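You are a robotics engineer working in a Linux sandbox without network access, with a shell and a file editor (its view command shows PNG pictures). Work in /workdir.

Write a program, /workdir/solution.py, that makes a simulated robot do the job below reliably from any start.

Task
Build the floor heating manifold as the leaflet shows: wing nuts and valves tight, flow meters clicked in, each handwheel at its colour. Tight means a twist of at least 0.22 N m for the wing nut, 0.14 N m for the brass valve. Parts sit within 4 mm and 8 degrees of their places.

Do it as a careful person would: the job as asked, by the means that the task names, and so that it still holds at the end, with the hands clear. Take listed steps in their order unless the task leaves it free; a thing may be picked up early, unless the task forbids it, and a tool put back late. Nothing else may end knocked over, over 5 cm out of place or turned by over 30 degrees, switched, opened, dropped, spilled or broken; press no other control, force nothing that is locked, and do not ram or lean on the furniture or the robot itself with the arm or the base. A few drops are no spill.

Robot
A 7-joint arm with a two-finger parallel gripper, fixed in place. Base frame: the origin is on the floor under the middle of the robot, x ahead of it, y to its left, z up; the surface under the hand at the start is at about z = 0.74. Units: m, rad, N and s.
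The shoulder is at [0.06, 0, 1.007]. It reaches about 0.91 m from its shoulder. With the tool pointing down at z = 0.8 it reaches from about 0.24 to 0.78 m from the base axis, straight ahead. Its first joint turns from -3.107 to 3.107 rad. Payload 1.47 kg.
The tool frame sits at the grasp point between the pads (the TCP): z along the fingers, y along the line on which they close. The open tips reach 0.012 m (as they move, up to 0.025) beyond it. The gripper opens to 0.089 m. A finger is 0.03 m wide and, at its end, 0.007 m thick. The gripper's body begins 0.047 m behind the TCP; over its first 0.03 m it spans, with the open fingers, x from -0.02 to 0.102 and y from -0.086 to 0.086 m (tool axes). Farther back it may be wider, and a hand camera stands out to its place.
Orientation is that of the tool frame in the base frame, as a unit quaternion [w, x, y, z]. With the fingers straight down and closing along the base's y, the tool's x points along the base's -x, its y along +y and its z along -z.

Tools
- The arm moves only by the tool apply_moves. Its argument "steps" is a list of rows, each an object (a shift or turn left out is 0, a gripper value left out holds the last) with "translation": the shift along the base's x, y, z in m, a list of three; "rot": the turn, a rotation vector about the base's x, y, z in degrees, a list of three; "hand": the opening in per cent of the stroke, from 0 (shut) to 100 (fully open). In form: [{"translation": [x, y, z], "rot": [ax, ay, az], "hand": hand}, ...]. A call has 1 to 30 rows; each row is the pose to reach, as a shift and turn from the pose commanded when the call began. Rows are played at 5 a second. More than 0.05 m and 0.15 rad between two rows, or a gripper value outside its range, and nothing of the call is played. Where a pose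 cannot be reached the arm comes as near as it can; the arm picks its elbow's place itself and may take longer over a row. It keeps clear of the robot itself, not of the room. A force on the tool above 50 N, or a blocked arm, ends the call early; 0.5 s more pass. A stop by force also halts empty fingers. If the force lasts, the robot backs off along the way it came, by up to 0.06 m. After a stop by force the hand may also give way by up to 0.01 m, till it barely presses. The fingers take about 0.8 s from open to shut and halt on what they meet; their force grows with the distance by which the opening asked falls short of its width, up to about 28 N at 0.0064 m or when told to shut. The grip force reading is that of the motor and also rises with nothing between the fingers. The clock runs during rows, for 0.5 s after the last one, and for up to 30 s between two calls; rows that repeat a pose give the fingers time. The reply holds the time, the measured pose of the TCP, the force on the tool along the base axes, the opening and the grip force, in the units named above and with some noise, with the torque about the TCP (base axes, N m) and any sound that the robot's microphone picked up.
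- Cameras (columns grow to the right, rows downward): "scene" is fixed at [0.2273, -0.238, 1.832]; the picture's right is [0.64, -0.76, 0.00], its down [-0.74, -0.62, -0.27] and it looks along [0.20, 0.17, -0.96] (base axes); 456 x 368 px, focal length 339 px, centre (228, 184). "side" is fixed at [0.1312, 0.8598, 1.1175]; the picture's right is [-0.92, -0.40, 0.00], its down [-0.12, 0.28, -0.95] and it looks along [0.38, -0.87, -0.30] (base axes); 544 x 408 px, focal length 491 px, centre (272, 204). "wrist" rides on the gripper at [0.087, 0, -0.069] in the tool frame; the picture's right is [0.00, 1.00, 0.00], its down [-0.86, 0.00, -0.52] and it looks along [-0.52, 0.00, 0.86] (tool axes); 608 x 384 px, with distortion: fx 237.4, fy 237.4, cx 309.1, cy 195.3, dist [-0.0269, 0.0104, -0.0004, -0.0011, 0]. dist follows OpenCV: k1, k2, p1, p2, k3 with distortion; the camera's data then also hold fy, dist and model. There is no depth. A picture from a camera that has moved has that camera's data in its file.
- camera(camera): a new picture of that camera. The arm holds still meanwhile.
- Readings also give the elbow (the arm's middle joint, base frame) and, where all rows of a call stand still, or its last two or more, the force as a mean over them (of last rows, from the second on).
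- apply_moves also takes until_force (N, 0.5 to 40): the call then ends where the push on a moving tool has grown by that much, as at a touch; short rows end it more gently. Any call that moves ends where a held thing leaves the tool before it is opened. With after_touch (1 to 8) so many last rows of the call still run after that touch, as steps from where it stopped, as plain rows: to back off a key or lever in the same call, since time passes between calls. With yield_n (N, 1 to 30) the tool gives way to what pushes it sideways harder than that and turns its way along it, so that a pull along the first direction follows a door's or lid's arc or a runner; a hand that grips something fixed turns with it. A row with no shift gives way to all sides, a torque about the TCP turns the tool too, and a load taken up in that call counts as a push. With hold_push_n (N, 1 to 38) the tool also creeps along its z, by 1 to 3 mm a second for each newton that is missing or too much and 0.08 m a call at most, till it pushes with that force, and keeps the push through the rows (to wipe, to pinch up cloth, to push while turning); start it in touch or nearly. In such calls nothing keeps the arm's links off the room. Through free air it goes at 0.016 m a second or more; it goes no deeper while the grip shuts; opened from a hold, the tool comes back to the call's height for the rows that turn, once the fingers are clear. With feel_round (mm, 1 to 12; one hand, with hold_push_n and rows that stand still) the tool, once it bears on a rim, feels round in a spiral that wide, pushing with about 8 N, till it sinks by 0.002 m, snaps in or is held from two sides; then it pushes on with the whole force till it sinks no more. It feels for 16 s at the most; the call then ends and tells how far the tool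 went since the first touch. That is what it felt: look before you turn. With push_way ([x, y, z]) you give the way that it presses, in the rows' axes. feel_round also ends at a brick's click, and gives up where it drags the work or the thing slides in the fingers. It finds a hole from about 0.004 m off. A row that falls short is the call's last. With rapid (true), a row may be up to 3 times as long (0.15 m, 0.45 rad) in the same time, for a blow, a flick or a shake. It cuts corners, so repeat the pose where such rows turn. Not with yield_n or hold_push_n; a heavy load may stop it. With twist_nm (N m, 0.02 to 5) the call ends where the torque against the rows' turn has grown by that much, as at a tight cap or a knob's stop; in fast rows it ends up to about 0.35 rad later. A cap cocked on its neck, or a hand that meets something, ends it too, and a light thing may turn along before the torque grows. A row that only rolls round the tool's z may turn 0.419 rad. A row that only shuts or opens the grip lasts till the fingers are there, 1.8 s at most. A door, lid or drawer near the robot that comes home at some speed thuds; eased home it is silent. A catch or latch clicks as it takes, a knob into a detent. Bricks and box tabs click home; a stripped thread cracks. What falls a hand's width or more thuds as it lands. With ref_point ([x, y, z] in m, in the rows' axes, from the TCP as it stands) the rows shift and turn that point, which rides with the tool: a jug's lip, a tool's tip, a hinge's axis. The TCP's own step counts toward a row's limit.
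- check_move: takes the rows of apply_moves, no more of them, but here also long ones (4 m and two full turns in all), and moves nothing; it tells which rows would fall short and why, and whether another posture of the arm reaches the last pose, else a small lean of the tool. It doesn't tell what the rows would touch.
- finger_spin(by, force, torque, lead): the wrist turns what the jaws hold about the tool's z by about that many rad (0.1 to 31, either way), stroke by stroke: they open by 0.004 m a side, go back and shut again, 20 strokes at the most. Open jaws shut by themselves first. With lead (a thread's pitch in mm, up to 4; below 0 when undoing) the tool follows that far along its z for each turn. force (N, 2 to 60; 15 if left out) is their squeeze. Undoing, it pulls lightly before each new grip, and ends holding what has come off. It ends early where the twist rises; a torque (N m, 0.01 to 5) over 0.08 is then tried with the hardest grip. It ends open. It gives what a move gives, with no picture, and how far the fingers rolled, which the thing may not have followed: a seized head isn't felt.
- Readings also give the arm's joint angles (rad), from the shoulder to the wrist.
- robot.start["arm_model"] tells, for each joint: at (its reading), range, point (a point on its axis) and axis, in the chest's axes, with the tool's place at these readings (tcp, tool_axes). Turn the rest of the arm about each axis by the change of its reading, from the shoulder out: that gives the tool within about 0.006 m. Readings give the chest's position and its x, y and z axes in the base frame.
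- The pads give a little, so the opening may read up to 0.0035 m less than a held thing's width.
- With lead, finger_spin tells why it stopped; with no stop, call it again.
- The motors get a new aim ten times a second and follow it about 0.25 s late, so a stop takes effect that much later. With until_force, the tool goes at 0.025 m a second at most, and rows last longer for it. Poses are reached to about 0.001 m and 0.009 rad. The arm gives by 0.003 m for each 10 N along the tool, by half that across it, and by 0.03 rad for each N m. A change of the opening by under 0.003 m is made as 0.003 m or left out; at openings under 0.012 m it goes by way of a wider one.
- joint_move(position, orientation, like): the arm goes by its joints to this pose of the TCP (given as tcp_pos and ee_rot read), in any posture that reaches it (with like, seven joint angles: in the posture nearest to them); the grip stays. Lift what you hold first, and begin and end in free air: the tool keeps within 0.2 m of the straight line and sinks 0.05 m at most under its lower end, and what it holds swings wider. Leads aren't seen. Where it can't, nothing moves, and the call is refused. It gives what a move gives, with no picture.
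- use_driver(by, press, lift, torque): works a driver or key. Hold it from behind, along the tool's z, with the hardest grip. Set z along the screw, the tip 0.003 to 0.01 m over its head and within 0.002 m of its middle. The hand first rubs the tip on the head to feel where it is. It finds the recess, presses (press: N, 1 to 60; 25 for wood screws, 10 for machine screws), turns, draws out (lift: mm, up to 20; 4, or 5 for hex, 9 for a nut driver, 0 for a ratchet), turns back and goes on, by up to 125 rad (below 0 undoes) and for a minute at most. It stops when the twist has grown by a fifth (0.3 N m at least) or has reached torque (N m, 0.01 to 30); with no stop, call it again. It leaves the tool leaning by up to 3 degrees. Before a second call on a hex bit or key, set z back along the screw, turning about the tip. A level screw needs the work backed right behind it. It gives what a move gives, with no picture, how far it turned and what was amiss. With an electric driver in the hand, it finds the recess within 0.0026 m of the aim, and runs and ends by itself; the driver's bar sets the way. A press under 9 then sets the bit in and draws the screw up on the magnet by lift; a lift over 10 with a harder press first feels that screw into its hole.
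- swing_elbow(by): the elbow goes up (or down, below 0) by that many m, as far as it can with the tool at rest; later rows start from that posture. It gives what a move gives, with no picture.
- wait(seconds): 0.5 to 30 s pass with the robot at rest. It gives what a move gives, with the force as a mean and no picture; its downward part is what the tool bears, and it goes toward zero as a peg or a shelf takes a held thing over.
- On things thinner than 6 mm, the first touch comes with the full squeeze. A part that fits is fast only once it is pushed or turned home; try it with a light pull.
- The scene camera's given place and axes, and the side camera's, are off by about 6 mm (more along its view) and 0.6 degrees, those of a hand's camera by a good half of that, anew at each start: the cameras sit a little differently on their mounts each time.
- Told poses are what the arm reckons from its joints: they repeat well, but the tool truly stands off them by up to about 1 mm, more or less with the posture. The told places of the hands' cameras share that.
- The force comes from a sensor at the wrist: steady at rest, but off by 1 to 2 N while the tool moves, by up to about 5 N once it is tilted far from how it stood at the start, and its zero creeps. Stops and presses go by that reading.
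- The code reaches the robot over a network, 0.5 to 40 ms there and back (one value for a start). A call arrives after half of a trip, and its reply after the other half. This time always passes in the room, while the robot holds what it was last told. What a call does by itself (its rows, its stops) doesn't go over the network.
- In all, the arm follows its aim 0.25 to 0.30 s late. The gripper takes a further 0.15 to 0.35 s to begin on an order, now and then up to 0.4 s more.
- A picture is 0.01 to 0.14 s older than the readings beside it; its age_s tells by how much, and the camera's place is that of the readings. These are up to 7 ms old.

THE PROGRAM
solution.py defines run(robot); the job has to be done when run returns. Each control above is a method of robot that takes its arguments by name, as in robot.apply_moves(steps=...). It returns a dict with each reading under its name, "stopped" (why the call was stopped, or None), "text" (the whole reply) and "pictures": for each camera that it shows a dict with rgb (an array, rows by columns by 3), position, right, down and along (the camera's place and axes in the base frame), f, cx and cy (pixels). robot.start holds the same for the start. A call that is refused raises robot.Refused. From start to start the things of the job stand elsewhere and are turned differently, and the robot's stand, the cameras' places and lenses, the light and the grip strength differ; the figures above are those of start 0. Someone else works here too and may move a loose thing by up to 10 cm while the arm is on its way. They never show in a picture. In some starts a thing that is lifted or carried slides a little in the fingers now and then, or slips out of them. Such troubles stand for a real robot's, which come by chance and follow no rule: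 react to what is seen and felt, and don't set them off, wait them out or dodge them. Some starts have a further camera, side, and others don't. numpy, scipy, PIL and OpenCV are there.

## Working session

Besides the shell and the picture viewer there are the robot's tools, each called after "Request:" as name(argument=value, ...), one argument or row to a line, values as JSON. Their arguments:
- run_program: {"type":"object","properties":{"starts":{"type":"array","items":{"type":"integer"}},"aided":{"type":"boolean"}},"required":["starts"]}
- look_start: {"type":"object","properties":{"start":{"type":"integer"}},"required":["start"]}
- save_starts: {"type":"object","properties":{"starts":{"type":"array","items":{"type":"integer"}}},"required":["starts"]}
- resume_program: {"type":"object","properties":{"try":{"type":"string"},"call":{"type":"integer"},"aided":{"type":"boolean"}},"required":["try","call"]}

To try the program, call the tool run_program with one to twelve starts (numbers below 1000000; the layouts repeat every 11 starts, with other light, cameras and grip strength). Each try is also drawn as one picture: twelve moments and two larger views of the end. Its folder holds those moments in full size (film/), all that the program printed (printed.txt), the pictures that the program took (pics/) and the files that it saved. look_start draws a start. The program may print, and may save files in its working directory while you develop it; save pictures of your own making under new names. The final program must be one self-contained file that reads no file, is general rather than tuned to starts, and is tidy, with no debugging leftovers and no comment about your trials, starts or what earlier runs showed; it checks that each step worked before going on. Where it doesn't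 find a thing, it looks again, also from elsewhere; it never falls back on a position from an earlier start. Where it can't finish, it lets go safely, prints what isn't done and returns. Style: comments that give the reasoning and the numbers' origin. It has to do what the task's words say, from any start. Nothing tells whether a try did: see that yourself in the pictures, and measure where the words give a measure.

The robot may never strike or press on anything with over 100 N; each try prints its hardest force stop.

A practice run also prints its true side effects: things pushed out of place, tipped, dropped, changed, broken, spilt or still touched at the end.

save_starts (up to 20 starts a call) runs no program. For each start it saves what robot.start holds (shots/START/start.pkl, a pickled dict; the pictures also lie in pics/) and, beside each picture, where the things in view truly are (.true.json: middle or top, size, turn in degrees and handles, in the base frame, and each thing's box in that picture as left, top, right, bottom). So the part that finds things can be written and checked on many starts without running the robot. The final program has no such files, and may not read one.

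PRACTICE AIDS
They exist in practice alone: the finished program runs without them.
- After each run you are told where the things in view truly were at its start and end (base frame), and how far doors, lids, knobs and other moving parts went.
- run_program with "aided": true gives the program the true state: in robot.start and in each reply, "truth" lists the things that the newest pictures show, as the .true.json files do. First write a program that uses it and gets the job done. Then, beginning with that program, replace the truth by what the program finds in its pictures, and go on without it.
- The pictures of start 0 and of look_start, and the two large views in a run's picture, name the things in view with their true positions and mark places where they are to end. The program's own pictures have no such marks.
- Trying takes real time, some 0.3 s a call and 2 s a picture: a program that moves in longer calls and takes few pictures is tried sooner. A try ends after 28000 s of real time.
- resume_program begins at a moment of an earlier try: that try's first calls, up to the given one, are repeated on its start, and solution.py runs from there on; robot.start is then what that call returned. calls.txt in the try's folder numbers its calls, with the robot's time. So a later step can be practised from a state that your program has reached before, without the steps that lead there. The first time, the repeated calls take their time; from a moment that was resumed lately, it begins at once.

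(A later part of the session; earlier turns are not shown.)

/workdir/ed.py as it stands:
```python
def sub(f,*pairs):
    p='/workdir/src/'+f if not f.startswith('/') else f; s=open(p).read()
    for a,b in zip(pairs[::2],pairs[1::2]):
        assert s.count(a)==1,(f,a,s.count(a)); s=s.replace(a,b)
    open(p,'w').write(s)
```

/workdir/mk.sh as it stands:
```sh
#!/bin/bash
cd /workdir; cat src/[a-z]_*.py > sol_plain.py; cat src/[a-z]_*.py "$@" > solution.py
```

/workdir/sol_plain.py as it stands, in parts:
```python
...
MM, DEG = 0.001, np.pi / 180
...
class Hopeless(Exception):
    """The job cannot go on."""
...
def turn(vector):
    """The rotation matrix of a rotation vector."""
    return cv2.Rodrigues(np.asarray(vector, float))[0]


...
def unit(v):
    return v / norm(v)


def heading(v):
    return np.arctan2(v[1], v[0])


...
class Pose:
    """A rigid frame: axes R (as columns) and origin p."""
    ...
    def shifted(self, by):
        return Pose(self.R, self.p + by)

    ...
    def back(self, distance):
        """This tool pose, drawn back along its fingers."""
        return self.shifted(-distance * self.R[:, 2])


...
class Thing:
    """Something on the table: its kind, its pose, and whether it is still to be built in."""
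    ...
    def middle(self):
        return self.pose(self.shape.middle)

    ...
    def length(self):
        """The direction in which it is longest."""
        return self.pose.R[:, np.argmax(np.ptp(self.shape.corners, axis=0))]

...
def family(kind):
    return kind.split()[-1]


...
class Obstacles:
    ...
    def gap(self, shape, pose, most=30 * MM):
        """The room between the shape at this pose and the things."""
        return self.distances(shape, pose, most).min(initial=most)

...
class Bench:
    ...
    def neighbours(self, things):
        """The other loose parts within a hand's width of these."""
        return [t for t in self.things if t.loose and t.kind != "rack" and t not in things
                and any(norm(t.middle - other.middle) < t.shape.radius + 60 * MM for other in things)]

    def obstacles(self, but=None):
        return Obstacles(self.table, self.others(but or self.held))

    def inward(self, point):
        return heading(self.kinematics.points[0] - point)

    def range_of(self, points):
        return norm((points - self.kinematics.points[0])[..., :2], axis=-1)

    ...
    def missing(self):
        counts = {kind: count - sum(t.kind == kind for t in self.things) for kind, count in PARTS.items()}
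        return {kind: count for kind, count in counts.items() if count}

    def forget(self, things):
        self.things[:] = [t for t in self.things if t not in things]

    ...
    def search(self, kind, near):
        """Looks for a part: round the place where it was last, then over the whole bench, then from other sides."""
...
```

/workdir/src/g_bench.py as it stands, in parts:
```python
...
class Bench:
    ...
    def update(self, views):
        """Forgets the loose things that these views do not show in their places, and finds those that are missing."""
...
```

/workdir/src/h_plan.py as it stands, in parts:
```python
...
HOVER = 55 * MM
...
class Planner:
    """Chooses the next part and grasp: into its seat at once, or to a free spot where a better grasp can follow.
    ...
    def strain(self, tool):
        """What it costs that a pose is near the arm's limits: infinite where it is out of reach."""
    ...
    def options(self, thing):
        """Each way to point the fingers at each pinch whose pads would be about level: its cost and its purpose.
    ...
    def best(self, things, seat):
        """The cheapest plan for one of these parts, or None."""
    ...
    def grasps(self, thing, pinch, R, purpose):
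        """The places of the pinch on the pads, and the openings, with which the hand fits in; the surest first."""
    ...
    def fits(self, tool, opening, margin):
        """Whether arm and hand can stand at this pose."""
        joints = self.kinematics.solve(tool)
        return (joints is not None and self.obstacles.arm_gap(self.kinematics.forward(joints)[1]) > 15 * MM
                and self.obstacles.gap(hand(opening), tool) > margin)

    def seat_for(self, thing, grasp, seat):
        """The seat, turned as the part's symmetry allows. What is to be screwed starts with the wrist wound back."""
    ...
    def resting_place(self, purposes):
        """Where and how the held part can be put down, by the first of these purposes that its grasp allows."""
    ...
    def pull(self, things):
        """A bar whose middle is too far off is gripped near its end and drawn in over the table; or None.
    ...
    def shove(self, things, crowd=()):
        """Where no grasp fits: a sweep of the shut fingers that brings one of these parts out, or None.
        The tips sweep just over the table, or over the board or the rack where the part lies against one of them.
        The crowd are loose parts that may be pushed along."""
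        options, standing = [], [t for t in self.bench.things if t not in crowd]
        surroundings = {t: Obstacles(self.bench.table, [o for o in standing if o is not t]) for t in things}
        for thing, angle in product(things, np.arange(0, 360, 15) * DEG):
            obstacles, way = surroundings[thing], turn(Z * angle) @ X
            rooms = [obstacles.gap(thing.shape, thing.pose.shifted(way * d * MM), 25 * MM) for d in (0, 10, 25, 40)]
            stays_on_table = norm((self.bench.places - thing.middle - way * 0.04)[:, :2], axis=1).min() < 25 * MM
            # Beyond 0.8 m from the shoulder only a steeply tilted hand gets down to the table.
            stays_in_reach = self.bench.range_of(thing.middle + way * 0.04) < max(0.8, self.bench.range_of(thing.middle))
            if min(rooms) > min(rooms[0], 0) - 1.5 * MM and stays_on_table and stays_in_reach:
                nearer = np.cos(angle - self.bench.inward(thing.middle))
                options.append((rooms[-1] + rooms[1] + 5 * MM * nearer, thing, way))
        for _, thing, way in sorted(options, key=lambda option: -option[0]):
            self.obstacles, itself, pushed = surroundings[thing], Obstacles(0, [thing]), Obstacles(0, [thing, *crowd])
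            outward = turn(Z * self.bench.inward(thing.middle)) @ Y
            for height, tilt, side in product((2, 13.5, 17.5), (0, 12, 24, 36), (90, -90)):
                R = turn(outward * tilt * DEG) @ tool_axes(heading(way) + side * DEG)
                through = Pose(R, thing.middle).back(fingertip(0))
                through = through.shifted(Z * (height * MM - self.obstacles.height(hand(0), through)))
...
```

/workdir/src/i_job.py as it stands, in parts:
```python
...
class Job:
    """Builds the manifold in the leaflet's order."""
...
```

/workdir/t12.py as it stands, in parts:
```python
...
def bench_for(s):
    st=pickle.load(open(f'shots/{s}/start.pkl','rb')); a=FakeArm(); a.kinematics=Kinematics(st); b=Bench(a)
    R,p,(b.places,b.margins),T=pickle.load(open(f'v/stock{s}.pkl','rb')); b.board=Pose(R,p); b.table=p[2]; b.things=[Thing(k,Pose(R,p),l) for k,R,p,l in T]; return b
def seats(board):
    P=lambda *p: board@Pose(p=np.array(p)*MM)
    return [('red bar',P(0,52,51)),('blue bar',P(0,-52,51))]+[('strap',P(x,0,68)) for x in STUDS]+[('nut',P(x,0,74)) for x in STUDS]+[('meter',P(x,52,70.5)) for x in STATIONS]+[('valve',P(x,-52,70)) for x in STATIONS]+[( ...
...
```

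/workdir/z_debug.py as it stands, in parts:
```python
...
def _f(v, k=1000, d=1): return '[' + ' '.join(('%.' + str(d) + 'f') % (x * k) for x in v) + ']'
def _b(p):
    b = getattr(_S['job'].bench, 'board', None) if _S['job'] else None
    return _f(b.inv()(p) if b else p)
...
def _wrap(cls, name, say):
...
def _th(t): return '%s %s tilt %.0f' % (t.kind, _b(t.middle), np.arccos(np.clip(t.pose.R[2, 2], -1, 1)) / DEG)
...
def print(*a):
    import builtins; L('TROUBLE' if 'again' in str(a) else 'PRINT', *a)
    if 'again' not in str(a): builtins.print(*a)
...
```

```bash
cd /workdir && cat > /tmp/e1.py <<'E'
import sys; sys.path.insert(0,'/workdir')
from ed import sub
sub('h_plan.py','''            # Beyond 0.8 m from the shoulder only a steeply tilted hand gets down to the table.
            stays_in_reach = self.bench.range_of(thing.middle + way * 0.04) < max(0.8, self.bench.range_of(thing.middle))
            if min(rooms) > min(rooms[0], 0) - 1.5 * MM and stays_on_table and stays_in_reach:
''','''            # Beyond 0.8 m from the shoulder only a steeply tilted hand gets down to the table.
            before, after = self.bench.range_of(np.array([thing.middle, thing.middle + way * 0.04]))
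            if min(rooms) > min(rooms[0], 0) - 1.5 * MM and stays_on_table and after < max(0.8, before):
''')
E
python3 /tmp/e1.py; ./mk.sh z_debug.py; awk 'length>120' sol_plain.py; cat > t17.py <<'E'
from t12 import *
def bring(b,pl,kind,seat,ts):
    o=''
    for k in range(7):
        crowd=b.neighbours(ts); t0=time.time()
        p=pl.best(ts,seat) or pl.pull(ts) or pl.shove(ts) or pl.best(crowd,seat) or pl.shove(ts,crowd)
        if not p: return o+' FAIL'
        if isinstance(p,Sweep):
            o+=' pull%.0f'%(norm(p.shift)*1000) if p.opening else ' shove'; p.thing.pose=p.thing.pose.shifted(p.shift*(1 if p.opening else 0.9)); continue
        pl.obstacles=b.obstacles(p.thing); b.held,b.grasp=p.thing,p.grasp; b.arm.pose=p.thing.pose@p.grasp.tool
        build=p.purpose=='build' and p.thing in ts
        goal=pl.seat_for(p.thing,p.grasp,seat) if build else pl.resting_place(['lay'] if p.purpose=='lay' else ['stand','lay']); b.held=None
        o+=' '+p.purpose+('' if p.thing in ts else '(other)')
        if build: return o
        if not goal: return o+' NOSPOT'
        p.thing.pose=goal
        if p.thing.upright: p.thing.pose=Pose(turn(Z*heading(goal.R[:,0])),np.r_[goal.p[:2],b.table+(0 if family(kind) not in('bar','strap') else goal.p[2]-b.table)])
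    return o+' LOOP'
def one(s):
    rng=np.random.default_rng(s); out=[]
    for kind in sys.argv[1].split(','):
      for k in range(int(sys.argv[2])):
        b=bench_for(s); pl=Planner(b); seat=[x for kk,x in seats(b.board) if kk==kind][0]
        for kk,x in seats(b.board):
            if kk==kind: break
            t=[t for t in b.things if t.kind==kk and t.loose][0]; t.pose=x; t.loose=False
        t=max((t for t in b.things if t.kind==kind),key=lambda t:b.range_of(t.middle))
        for _ in range(50):
            a=b.inward(t.middle)+np.pi+rng.uniform(-1,1); sh=turn(Z*a)@X*rng.uniform(0.05,0.1); P=t.pose.shifted(sh)
            if b.obstacles(t).gap(t.shape,P)>2*MM: break
        else: continue
        t.pose=P; r=b.range_of(t.middle); t0=time.time(); out.append('%s %.2f%s (%.0fs)'%(kind[:4],r,bring(b,pl,kind,seat,[t]),time.time()-t0))
    print(s,'; '.join(out),flush=True)
if __name__=='__main__':
    from multiprocessing import Pool
    with Pool(2) as p: p.map(one,range(11),1)
E
OMP_NUM_THREADS=1 timeout 550 python3 t17.py 'red bar' 3 2>&1 | cut -c1-260
```

```text
0 red  0.64 build (0s); red  0.61 build (0s); red  0.65 build (0s)
2 red  0.79 build (1s); red  0.78 shove build (7s); red  0.82 shove build (18s)
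3 red  0.73 build (0s); red  0.76 build (0s); red  0.74 build (0s)
4 red  0.68 build (0s); red  0.66 build (0s); red  0.70 build (0s)
5 red  0.91 pull90 build (1s); red  0.89 pull90 build (1s); red  0.87 build (0s)
6 red  0.72 build (0s); red  0.72 build (0s); red  0.70 build (1s)
7 red  0.73 build (1s); red  0.69 build (0s); red  0.73 build (0s)
8 red  0.82 build (0s); red  0.81 build (0s); red  0.78 build (0s)
9 red  0.86 build (0s); red  0.90 pull90 build (2s); red  0.90 pull90 build (2s)
10 red  0.74 build (1s); red  0.75 build (1s); red  0.76 build (1s)
1 red  0.87 FAIL (46s); red  0.84 shove stand build (23s); red  0.83 shove build (16s)
```

```bash
cd /workdir && cat > x30.py <<'E'
import sys; sys.argv=['x']
from t17 import *
s=1; rng=np.random.default_rng(s); b=bench_for(s); pl=Planner(b); kind='red bar'
t=[t for t in b.things if t.kind==kind][0]
a=b.inward(t.middle)+np.pi+rng.uniform(-1,1); sh=turn(Z*a)@X*rng.uniform(0.05,0.1); t.pose=t.pose.shifted(sh)
print(t.middle,heading(t.length)/DEG,[(o.kind,o.middle.round(3)) for o in b.neighbours([t])])
bar=t; pl.obstacles=b.obstacles(bar); inward=turn(Z*b.inward(bar.middle))@X
along=np.sign(bar.length@inward)*bar.length*[1,1,0]; end=Thing(bar.kind,bar.pose.shifted(along*0.1))
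shifts=[way*d*MM for d in (90,60,30) for way in (along,unit(along+inward),inward)]
print([round(min(pl.obstacles.gap(bar.shape,bar.pose.shifted(k*s)) for k in (.25,.5,.75,1))*1000) for s in shifts])
for c,_,pu,pinch,R in sorted(pl.options(end),key=lambda o:o[0]):
    if pu!='build': continue
    g=list(islice(pl.grasps(end,pinch,R,'build'),1))
    if g:
        tool=end.pose@g[0][1].tool; print(round(c,2),R[:,2].round(2),[(round(pl.strain(x),2),bool(pl.fits(x,g[0][1].opening,MM))) for x in (tool,tool.back(HOVER),tool.shifted(along*0.045),tool.shifted(along*0.09))])
E
OMP_NUM_THREADS=1 python3 x30.py | head -24 | cut -c1-200
```

```text
[0.02452379 0.86476663 0.76286508] -142.9272341824082 []
[30, 30, 30, 30, 30, 30, 30, 30, 30]
```

```bash
cd /workdir && OMP_NUM_THREADS=1 timeout 570 python3 t17.py 'meter,valve,orange wheel' 2 2>&1 | cut -c1-300
```

```text
0 mete 0.78 lay stand build (1s); mete 0.75 lay stand build (1s); valv 0.67 stand build (0s); valv 0.68 stand build (0s); oran 0.64 build (0s); oran 0.59 build (0s)
2 mete 0.82 shove lay stand build (4s); mete 0.80 lay stand build (2s); valv 0.72 stand build (1s); valv 0.68 stand build (1s); oran 0.68 build (0s); oran 0.66 build (0s)
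1 mete 0.84 FAIL (15s); mete 0.82 shove lay stand build (4s); valv 0.63 stand build (0s); valv 0.62 stand build (0s); oran 0.59 build (0s); oran 0.58 build (0s)
4 mete 0.81 stand build (1s); mete 0.79 lay stand build (2s); valv 0.79 shove stand build (1s); valv 0.77 shove shove shove shove stand build (4s); oran 0.58 build (0s); oran 0.58 build (0s)
3 mete 0.86 shove FAIL (23s); mete 0.88 FAIL (16s); valv 0.68 build (0s); valv 0.70 build (0s); oran 0.73 stand build (0s); oran 0.74 stand build (1s)
6 mete 0.86 lay stand build (2s); mete 0.86 lay stand build (2s); valv 0.64 stand build (0s); valv 0.64 stand build (0s); oran 0.54 build (0s); oran 0.56 build (0s)
7 mete 0.83 stand build (0s); mete 0.79 stand build (1s); valv 0.71 stand build (1s); valv 0.68 stand build (1s); oran 0.57 build (0s); oran 0.57 build (0s)
8 mete 0.79 stand build (0s); mete 0.78 stand build (1s); valv 0.69 lay stand build (1s); valv 0.71 lay stand build (1s); oran 0.61 build (1s); oran 0.61 build (0s)
9 mete 0.78 stand build (0s); mete 0.82 stand build (0s); valv 0.73 stand build (0s); valv 0.72 stand build (0s); oran 0.58 build (0s); oran 0.59 build (0s)
5 mete 0.89 FAIL (15s); mete 0.87 FAIL (16s); valv 0.78 lay stand build (3s); valv 0.78 lay stand build (3s); oran 0.67 build (0s); oran 0.66 build (0s)
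10 mete 0.78 lay stand build (2s); mete 0.79 lay stand build (2s); valv 0.68 stand build (1s); valv 0.71 stand build (1s); oran 0.63 build (0s); oran 0.59 build (0s)
```

Request:
run_program(
  starts=[181],
)

```text
start 181: the program ran to its end; ended at 1863 s after 1097 calls; force stops 0; side effects: none; picture: runs/034_start181/film.png
truly, at the start (base frame, m): blue return bar middle [0.285, 0.652, 0.762], turned 44.0 degrees; red supply bar middle [0.275, 0.801, 0.762], turned -126.0 degrees; clamp strap middle [0.221, 0.485, 0.747], turned -42.0 degrees; clamp strap middle [0.436, 0.224, 0.747], turned 39.0 degrees; yellow handwheel middle [0.586, 0.118, 0.751], turned -39.0 degrees; green handwheel middle [0.572, 0.191, 0.751], turned 149.0 degrees; orange handwheel middle [0.66, -0.01, 0.751], turned 15.0 degrees; purple handwheel middle [0.627, 0.16, 0.751], turned -150.0 degrees; wing nut middle [0.538, 0.138, 0.748], turned 34.0 degrees; wing nut middle [0.536, 0.049, 0.748], turned 88.0 degrees; brass valve middle [0.606, 0.237, 0.751], turned 44.0 degrees; flow meter middle [0.667, 0.364, 0.752], turned -175.0 degrees; brass valve middle [0.674, 0.245, 0.768], turned -45.0 degrees; flow meter middle [0.716, 0.288, 0.777], turned -45.0 degrees; brass valve middle [0.698, 0.137, 0.751], turned 51.0 degrees; flow meter middle [0.754, 0.25, 0.777], turned -45.0 degrees
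truly, at the end (base frame, m): blue return bar middle [0.404, 0.399, 0.794], turned -45.0 degrees; red supply bar middle [0.477, 0.474, 0.794], turned -45.0 degrees; clamp strap middle [0.538, 0.346, 0.807], turned -45.0 degrees; clamp strap middle [0.361, 0.522, 0.807], turned 135.0 degrees; yellow handwheel middle [0.36, 0.45, 0.847], turned -6.0 degrees; green handwheel middle [0.396, 0.415, 0.847], turned 173.0 degrees; orange handwheel middle [0.431, 0.38, 0.847], turned 72.0 degrees; purple handwheel middle [0.466, 0.344, 0.847], turned -119.0 degrees; wing nut middle [0.537, 0.346, 0.825], turned -63.0 degrees; wing nut middle [0.361, 0.523, 0.825], turned -39.0 degrees; brass valve middle [0.431, 0.38, 0.829], turned 38.0 degrees; flow meter middle [0.539, 0.419, 0.839], turned -72.0 degrees; brass valve middle [0.466, 0.344, 0.829], turned 16.0 degrees; flow meter middle [0.433, 0.525, 0.839], turned -13.0 degrees; brass valve middle [0.36, 0.45, 0.829], turned 55.0 degrees; flow meter middle [0.468, 0.489, 0.839], turned 107.0 degrees
The manifold is complete.
end t=1862 calls 1095 cpu 167
```

```bash
cd /workdir; python3 ls.py 034 | cut -c1-300; python3 ls.py 034 24 58 | grep -v 'pic ' | cut -c1-170 | head -30
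```

```text
034_start181 b2/1 b2/1 s2/1 s2/1 n2/1 n3/1 m1/1 m2/1 m4/1 m2/1 <#579 valve: stopped in row 4: the held thing left the tool; the c> v4/1 v4/1 v4/1 v4/1 w1/1 w1/1 w1/1 w1/1
update missing {}; red bar [-382.2 135.6 22.5] tilt 0 0.90; blue bar [-269.5 37.6 22.5] tilt 0 0.79; strap [139.6 -158.1 7.0] tilt 0 1.10; strap [-196
take_stock board [448.9 433.3 740.6] -44.98 mount [-0.8 0.3 0.7] colours (yellow, green, orange, purple) (62.3s)
best red bar [-382.2 135.6 22.5] tilt 0 cost 0.6 w 34.0 open 48.0 build (0.2s)
#25 t63 fingers<pick<advance [143.6 81.0 256.0] q7 0.00 F [-0.1 0.0 -0.4] Tz -0.01 o 48.0
confirm red bar [-381.5 135.0 22.5] tilt 0 True score 0.93 seen 0.76 (0.3s)
best red bar [-381.5 135.0 22.5] tilt 0 cost 0.6 w 34.0 open 48.0 build (0.2s)
#29 t68 reach<pick<advance [-371.4 105.5 65.7] q7 0.65 F [-0.2 -0.1 -0.7] Tz -0.01 o 48.0
#30 t70 reach<pick<advance {force: 6} [-374.2 120.9 38.5] q7 0.62 F [0.0 -0.4 -0.8] Tz 0.01 o 48.0
#31 t72 fingers<pick<advance [-374.3 120.7 39.1] q7 0.62 F [-0.5 -0.6 -0.7] Tz 0.10 o 34.0
grasp_is_off False 0.18 (0.2s)
#33 t73 pick<advance [-374.0 121.1 63.4] q7 0.61 F [-0.1 -0.3 -6.2] Tz 0.01 o 34.0
#37 t82 reach<advance [7.2 52.1 92.0] q7 -1.96 F [-0.3 -1.0 -6.7] Tz -0.07 o 34.0
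#38 t86 press<engage {force: 2} [7.6 52.7 71.2] q7 -1.97 F [0.3 -1.3 -4.5] Tz -0.01 o 34.0 STOP
#39 t88 press<engage {force: 9} [7.6 52.9 71.2] q7 -1.97 F [-0.4 -1.5 -3.0] Tz -0.03 o 34.0 STOP
#40 t89 fingers<release<finish [7.6 52.9 71.2] q7 -1.97 F [-0.3 -1.1 -1.1] Tz -0.07 o 45.6
#41 t91 reach<release<finish [30.4 52.8 114.9] q7 -1.96 F [-0.3 -1.0 -1.3] Tz -0.07 o 45.6
confirm red bar [-7.3 47.2 54.0] tilt 0 True score 0.91 seen 0.71 (0.3s)
install DONE red bar [-7.3 47.2 54.0] tilt 0 t=91 (1.4s)
best blue bar [-269.5 37.6 22.5] tilt 0 cost 0.1 w 34.0 open 48.0 build (0.0s)
#43 t93 fingers<pick<advance [30.1 52.8 114.9] q7 -1.96 F [-0.1 -1.0 -1.3] Tz -0.06 o 48.8
confirm blue bar [-269.6 38.7 22.5] tilt 0 True score 0.85 seen 0.82 (0.2s)
best blue bar [-269.6 38.7 22.5] tilt 0 cost 0.1 w 34.0 open 48.0 build (0.0s)
#48 t100 reach<pick<advance [-274.9 46.7 71.3] q7 0.46 F [-0.1 0.0 -0.4] Tz -0.01 o 48.4
#49 t102 reach<pick<advance {force: 6} [-274.6 47.4 41.3] q7 0.46 F [-0.1 0.0 -0.3] Tz 0.00 o 48.8
#50 t105 fingers<pick<advance [-274.7 47.1 41.5] q7 0.46 F [-0.4 -1.5 -0.2] Tz 0.01 o 34.0
grasp_is_off False 0.15 (0.3s)
#52 t107 pick<advance [-274.7 47.8 65.6] q7 0.46 F [0.0 0.0 -6.0] Tz -0.02 o 34.0
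#56 t113 reach<advance [0.8 -51.8 94.3] q7 1.64 F [0.1 -0.1 -6.0] Tz 0.00 o 34.0
#57 t117 press<engage {force: 2} [0.7 -51.7 73.6] q7 1.63 F [0.1 0.0 -5.9] Tz 0.01 o 34.0 STOP
#58 t119 press<engage {force: 9} [0.8 -51.7 73.5] q7 1.63 F [-0.4 -0.5 -4.0] Tz -0.02 o 34.0 STOP
```

```bash
cd /workdir && cat z_stage.py | head -30 | cut -c1-200; cat > z_res.py <<'E'
# ---- practice only: start afresh from a resumed moment, stop after the bars
_run1 = run
def run(robot):
    s = dict(robot.start)
    if 'arm_model' not in s: print('keys', list(s))
    r = robot.apply_moves(steps=[{'translation': [0, -0.03 * k, 0.04 * k]} for k in range(1, 6)])
    s.update({k: v for k, v in r.items() if k != 'pictures'})
    s['pictures'] = {c: robot.camera(camera=c)['pictures'][c] for c in ('wrist', 'scene')}
    class R:
        start = s; Refused = robot.Refused
        def __getattr__(self, n): return getattr(robot, n)
    _run1(R())
_install1 = Job.install
def _install(s, kind, *a):
    if kind == 'strap': raise Hopeless('end of test')
    return _install1(s, kind, *a)
Job.install = _install
_wrap(Planner, 'pull', lambda s, a, r: r and '%s start %s shift %s' % (_th(r.thing), _b(r.start.p), _f(r.shift)))
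E
./mk.sh z_debug.py z_res.py
```

```text
_install0 = Job.install; _st = []
def _install(s, kind, *a):
    b = s.bench
    if kind == 'nut': raise Hopeless('end of test')
    if kind == 'strap' and not _st:
        _st.append(1); seat = b.board @ Pose(p=(0.125, 0, 0.068)); one, two = [t for t in b.things if t.kind == 'strap']
        try:
            s.pick(s.planner.best([one], seat), seat); R = turn(Y * 52 * DEG); s.planner.obstacles = b.obstacles()
            goal = s.planner.spot_for(one, b.grasp, Pose(R, -Z * (one.shape.corners @ R[2]).min()))
            s.planner.resting_place = lambda p: goal; L('INJECT strap', ('edge', 0.0), _b(goal.p)); s.put_down([]); del s.planner.resting_place
            b.forget([one]); b.search('strap', goal.p)
            R = turn(Z * heading(two.pose.R[:, 0])) @ turn(Y * np.pi); two.pose = Pose(R, np.r_[two.pose.p[:2], b.table + 5 * MM])
            L('INJECT strap', ('back', 0.0), _b(two.pose.p)); s.advance([two], seat, None)
        except Trouble as e:
            L('TROUBLE staging: %s' % e); s.in_doubt = True; s.planner.__dict__.pop('resting_place', None)
    return _install0(s, kind, *a)
Job.install = _install
```

Request:
resume_program(
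  try="033_start181",
  call=29,
)

```text
start 181: the program ran to its end; ended at 265 s after 85 calls; force stops 0; side effects: none; picture: runs/035_start181/film.png
truly, at the start (base frame, m): blue return bar middle [0.285, 0.652, 0.762], turned 44.0 degrees; red supply bar middle [0.275, 0.801, 0.762], turned -126.0 degrees; clamp strap middle [0.221, 0.485, 0.747], turned -42.0 degrees; clamp strap middle [0.436, 0.224, 0.747], turned 39.0 degrees; yellow handwheel middle [0.586, 0.118, 0.751], turned -39.0 degrees; green handwheel middle [0.572, 0.191, 0.751], turned 149.0 degrees; orange handwheel middle [0.66, -0.01, 0.751], turned 15.0 degrees; purple handwheel middle [0.627, 0.16, 0.751], turned -150.0 degrees; wing nut middle [0.538, 0.138, 0.748], turned 34.0 degrees; wing nut middle [0.536, 0.049, 0.748], turned 88.0 degrees; brass valve middle [0.606, 0.237, 0.751], turned 44.0 degrees; flow meter middle [0.667, 0.364, 0.752], turned -175.0 degrees; brass valve middle [0.674, 0.245, 0.768], turned -45.0 degrees; flow meter middle [0.716, 0.288, 0.777], turned -45.0 degrees; brass valve middle [0.698, 0.137, 0.751], turned 51.0 degrees; flow meter middle [0.754, 0.25, 0.777], turned -45.0 degrees
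truly, at the end (base frame, m): blue return bar middle [0.404, 0.4, 0.794], turned -45.0 degrees; red supply bar middle [0.477, 0.473, 0.794], turned -45.0 degrees; clamp strap middle [0.221, 0.485, 0.747], turned -42.0 degrees; clamp strap middle [0.436, 0.224, 0.747], turned 39.0 degrees; yellow handwheel middle [0.586, 0.118, 0.751], turned -39.0 degrees; green handwheel middle [0.572, 0.191, 0.751], turned 149.0 degrees; orange handwheel middle [0.66, -0.01, 0.751], turned 15.0 degrees; purple handwheel middle [0.627, 0.16, 0.751], turned -150.0 degrees; wing nut middle [0.538, 0.138, 0.748], turned 34.0 degrees; wing nut middle [0.536, 0.049, 0.748], turned 88.0 degrees; brass valve middle [0.606, 0.237, 0.751], turned 44.0 degrees; flow meter middle [0.667, 0.364, 0.752], turned -175.0 degrees; brass valve middle [0.674, 0.245, 0.768], turned -45.0 degrees; flow meter middle [0.716, 0.288, 0.777], turned -45.0 degrees; brass valve middle [0.698, 0.137, 0.751], turned 51.0 degrees; flow meter middle [0.754, 0.25, 0.777], turned -45.0 degrees
Giving up: end of test.
Not built in: 2 x strap, 1 x yellow wheel, 1 x green wheel, 1 x orange wheel, 1 x purple wheel, 4 x meter, 4 x valve, 2 x nut.
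end t=265 calls 82 cpu 76
```

```bash
cd /workdir && grep -E '^(update|best|pull|confirm|TROUBLE|install)|sweep' runs/035_start181/log.txt | cut -c1-170
```

```text
update missing {}; rack [320.6 54.7 8.0] tilt 0 1.00; red bar [-405.2 210.4 22.5] tilt 0 0.87; blue bar [-269.4 37.6 22.5] tilt 0 0.75; strap [139.5 -158.1 7.0] tilt 0 1.
best None (0.9s)
pull red bar [-405.2 210.4 22.5] tilt 0 start [-380.5 100.1 40.0] shift [-51.6 -73.7 0.0] (0.2s)
  #25 t149 fingers<sweep<advance  [146.2 83.0 256.3] q7 0.00 F [0.0 0.0 -0.5] Tz 0.00 o 47.6  
  #26 t151 swing<travel<sweep  [-378.1 81.2 109.4] q7 0.50 F [0.0 -0.3 -1.0] Tz 0.00 o 47.6  
  #27 t152 reach<travel<sweep  [-376.5 81.2 92.3] q7 0.50 F [-0.1 -0.3 -0.6] Tz 0.00 o 47.6  
  #28 t155 reach<sweep<advance {'until_force': 6} [-380.1 100.5 40.1] q7 0.48 F [0.1 -0.3 -0.6] Tz 0.00 o 47.6  
  #29 t158 fingers<sweep<advance  [-380.6 100.8 40.3] q7 0.47 F [0.1 1.0 -0.6] Tz 0.00 o 34.0  
  #30 t163 sweep<advance<install {'until_force': 15} [-365.1 11.9 39.4] q7 0.62 F [0.1 -1.0 -0.5] Tz -0.07 o 34.0  
  #31 t165 fingers<sweep<advance  [-365.4 12.7 40.2] q7 0.62 F [-0.1 -0.2 -0.5] Tz 0.00 o 47.6  
  #32 t166 reach<sweep<advance  [-361.8 -6.7 92.0] q7 0.63 F [0.0 -0.2 -0.8] Tz -0.01 o 47.6  
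  #33 t168 fingers<search<sweep  [-361.7 -6.7 91.9] q7 0.63 F [0.1 -0.2 -0.7] Tz 0.00 o 88.8  
update missing {}; rack [320.6 54.7 8.0] tilt 0 1.00; blue bar [-269.5 38.0 22.5] tilt 0 0.75; strap [139.5 -158.1 7.0] tilt 0 1.08; strap [-196.9 -125.5 7.0] tilt 0 0.83
best red bar [-389.4 123.8 22.5] tilt 0 cost 0.6 w 34.0 open 48.0 build (0.2s)
confirm red bar [-389.8 125.1 22.5] tilt 0 True score 0.93 seen 0.76 (0.3s)
best red bar [-389.8 125.1 22.5] tilt 0 cost 0.6 w 34.0 open 48.0 build (0.2s)
confirm red bar [-6.3 46.6 54.0] tilt 0 True score 0.91 seen 0.72 (0.3s)
install DONE red bar [-6.3 46.6 54.0] tilt 0 t=232 (18.1s)
best blue bar [-269.5 38.0 22.5] tilt 0 cost 0.1 w 34.0 open 48.0 build (0.0s)
confirm blue bar [-269.5 38.8 22.5] tilt 0 True score 0.88 seen 0.82 (0.3s)
best blue bar [-269.5 38.8 22.5] tilt 0 cost 0.1 w 34.0 open 48.0 build (0.0s)
confirm blue bar [-6.8 -56.7 54.0] tilt 0 True score 0.81 seen 0.82 (0.3s)
install DONE blue bar [-6.8 -56.7 54.0] tilt 0 t=263 (1.2s)
```

```bash
cd /workdir && ./mk.sh && cmp solution.py sol_plain.py && awk 'length>120' solution.py; cat > x31.py <<'E'
import sys; sys.argv=['x']
from t12 import *
for kind in ('red bar','strap','nut','meter','valve','green wheel'):
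    b=bench_for(4); b.forget([t for t in b.things if t.kind==kind][:1]); b.gaze=lambda *a:[]; b.arm.fingers=lambda o:None
    n=len(b.things); t0=time.time(); b.search(kind,b.board.p); print(kind,b.missing(),len(b.things)-n,'%.0fs'%(time.time()-t0))
E
OMP_NUM_THREADS=1 timeout 500 python3 -W error::RuntimeWarning x31.py 2>&1 | tail -12 | cut -c1-200; tail -14 solution.py; md5sum solution.py; rm -rf src_bak_036; cp -r src src_bak_036
```

```text
red bar {'red bar': 1} 0 68s
strap {'strap': 1} 0 7s
nut {'nut': 1} 0 3s
meter {'meter': 1} 0 8s
valve {'valve': 1} 0 5s
green wheel {'green wheel': 1} 0 2s
    def undone(self):
        done = [thing.kind for thing in self.bench.things if not thing.loose]
        return [f"{count - done.count(kind)} x {kind}" for kind, count in PARTS.items()
                if kind != "rack" and done.count(kind) < count]


def run(robot):
    job = Job(robot)
    try:
        job.build()
    except Exception as trouble:  # whatever it is, the hand must not be left holding or touching anything
        print(f"Giving up: {trouble}.")
    job.stand_clear()
    print(f"Not built in: {', '.join(job.undone())}." if job.undone() else "The manifold is complete.")
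f61375bceaacb484444a0ac94579f5dc  solution.py
```

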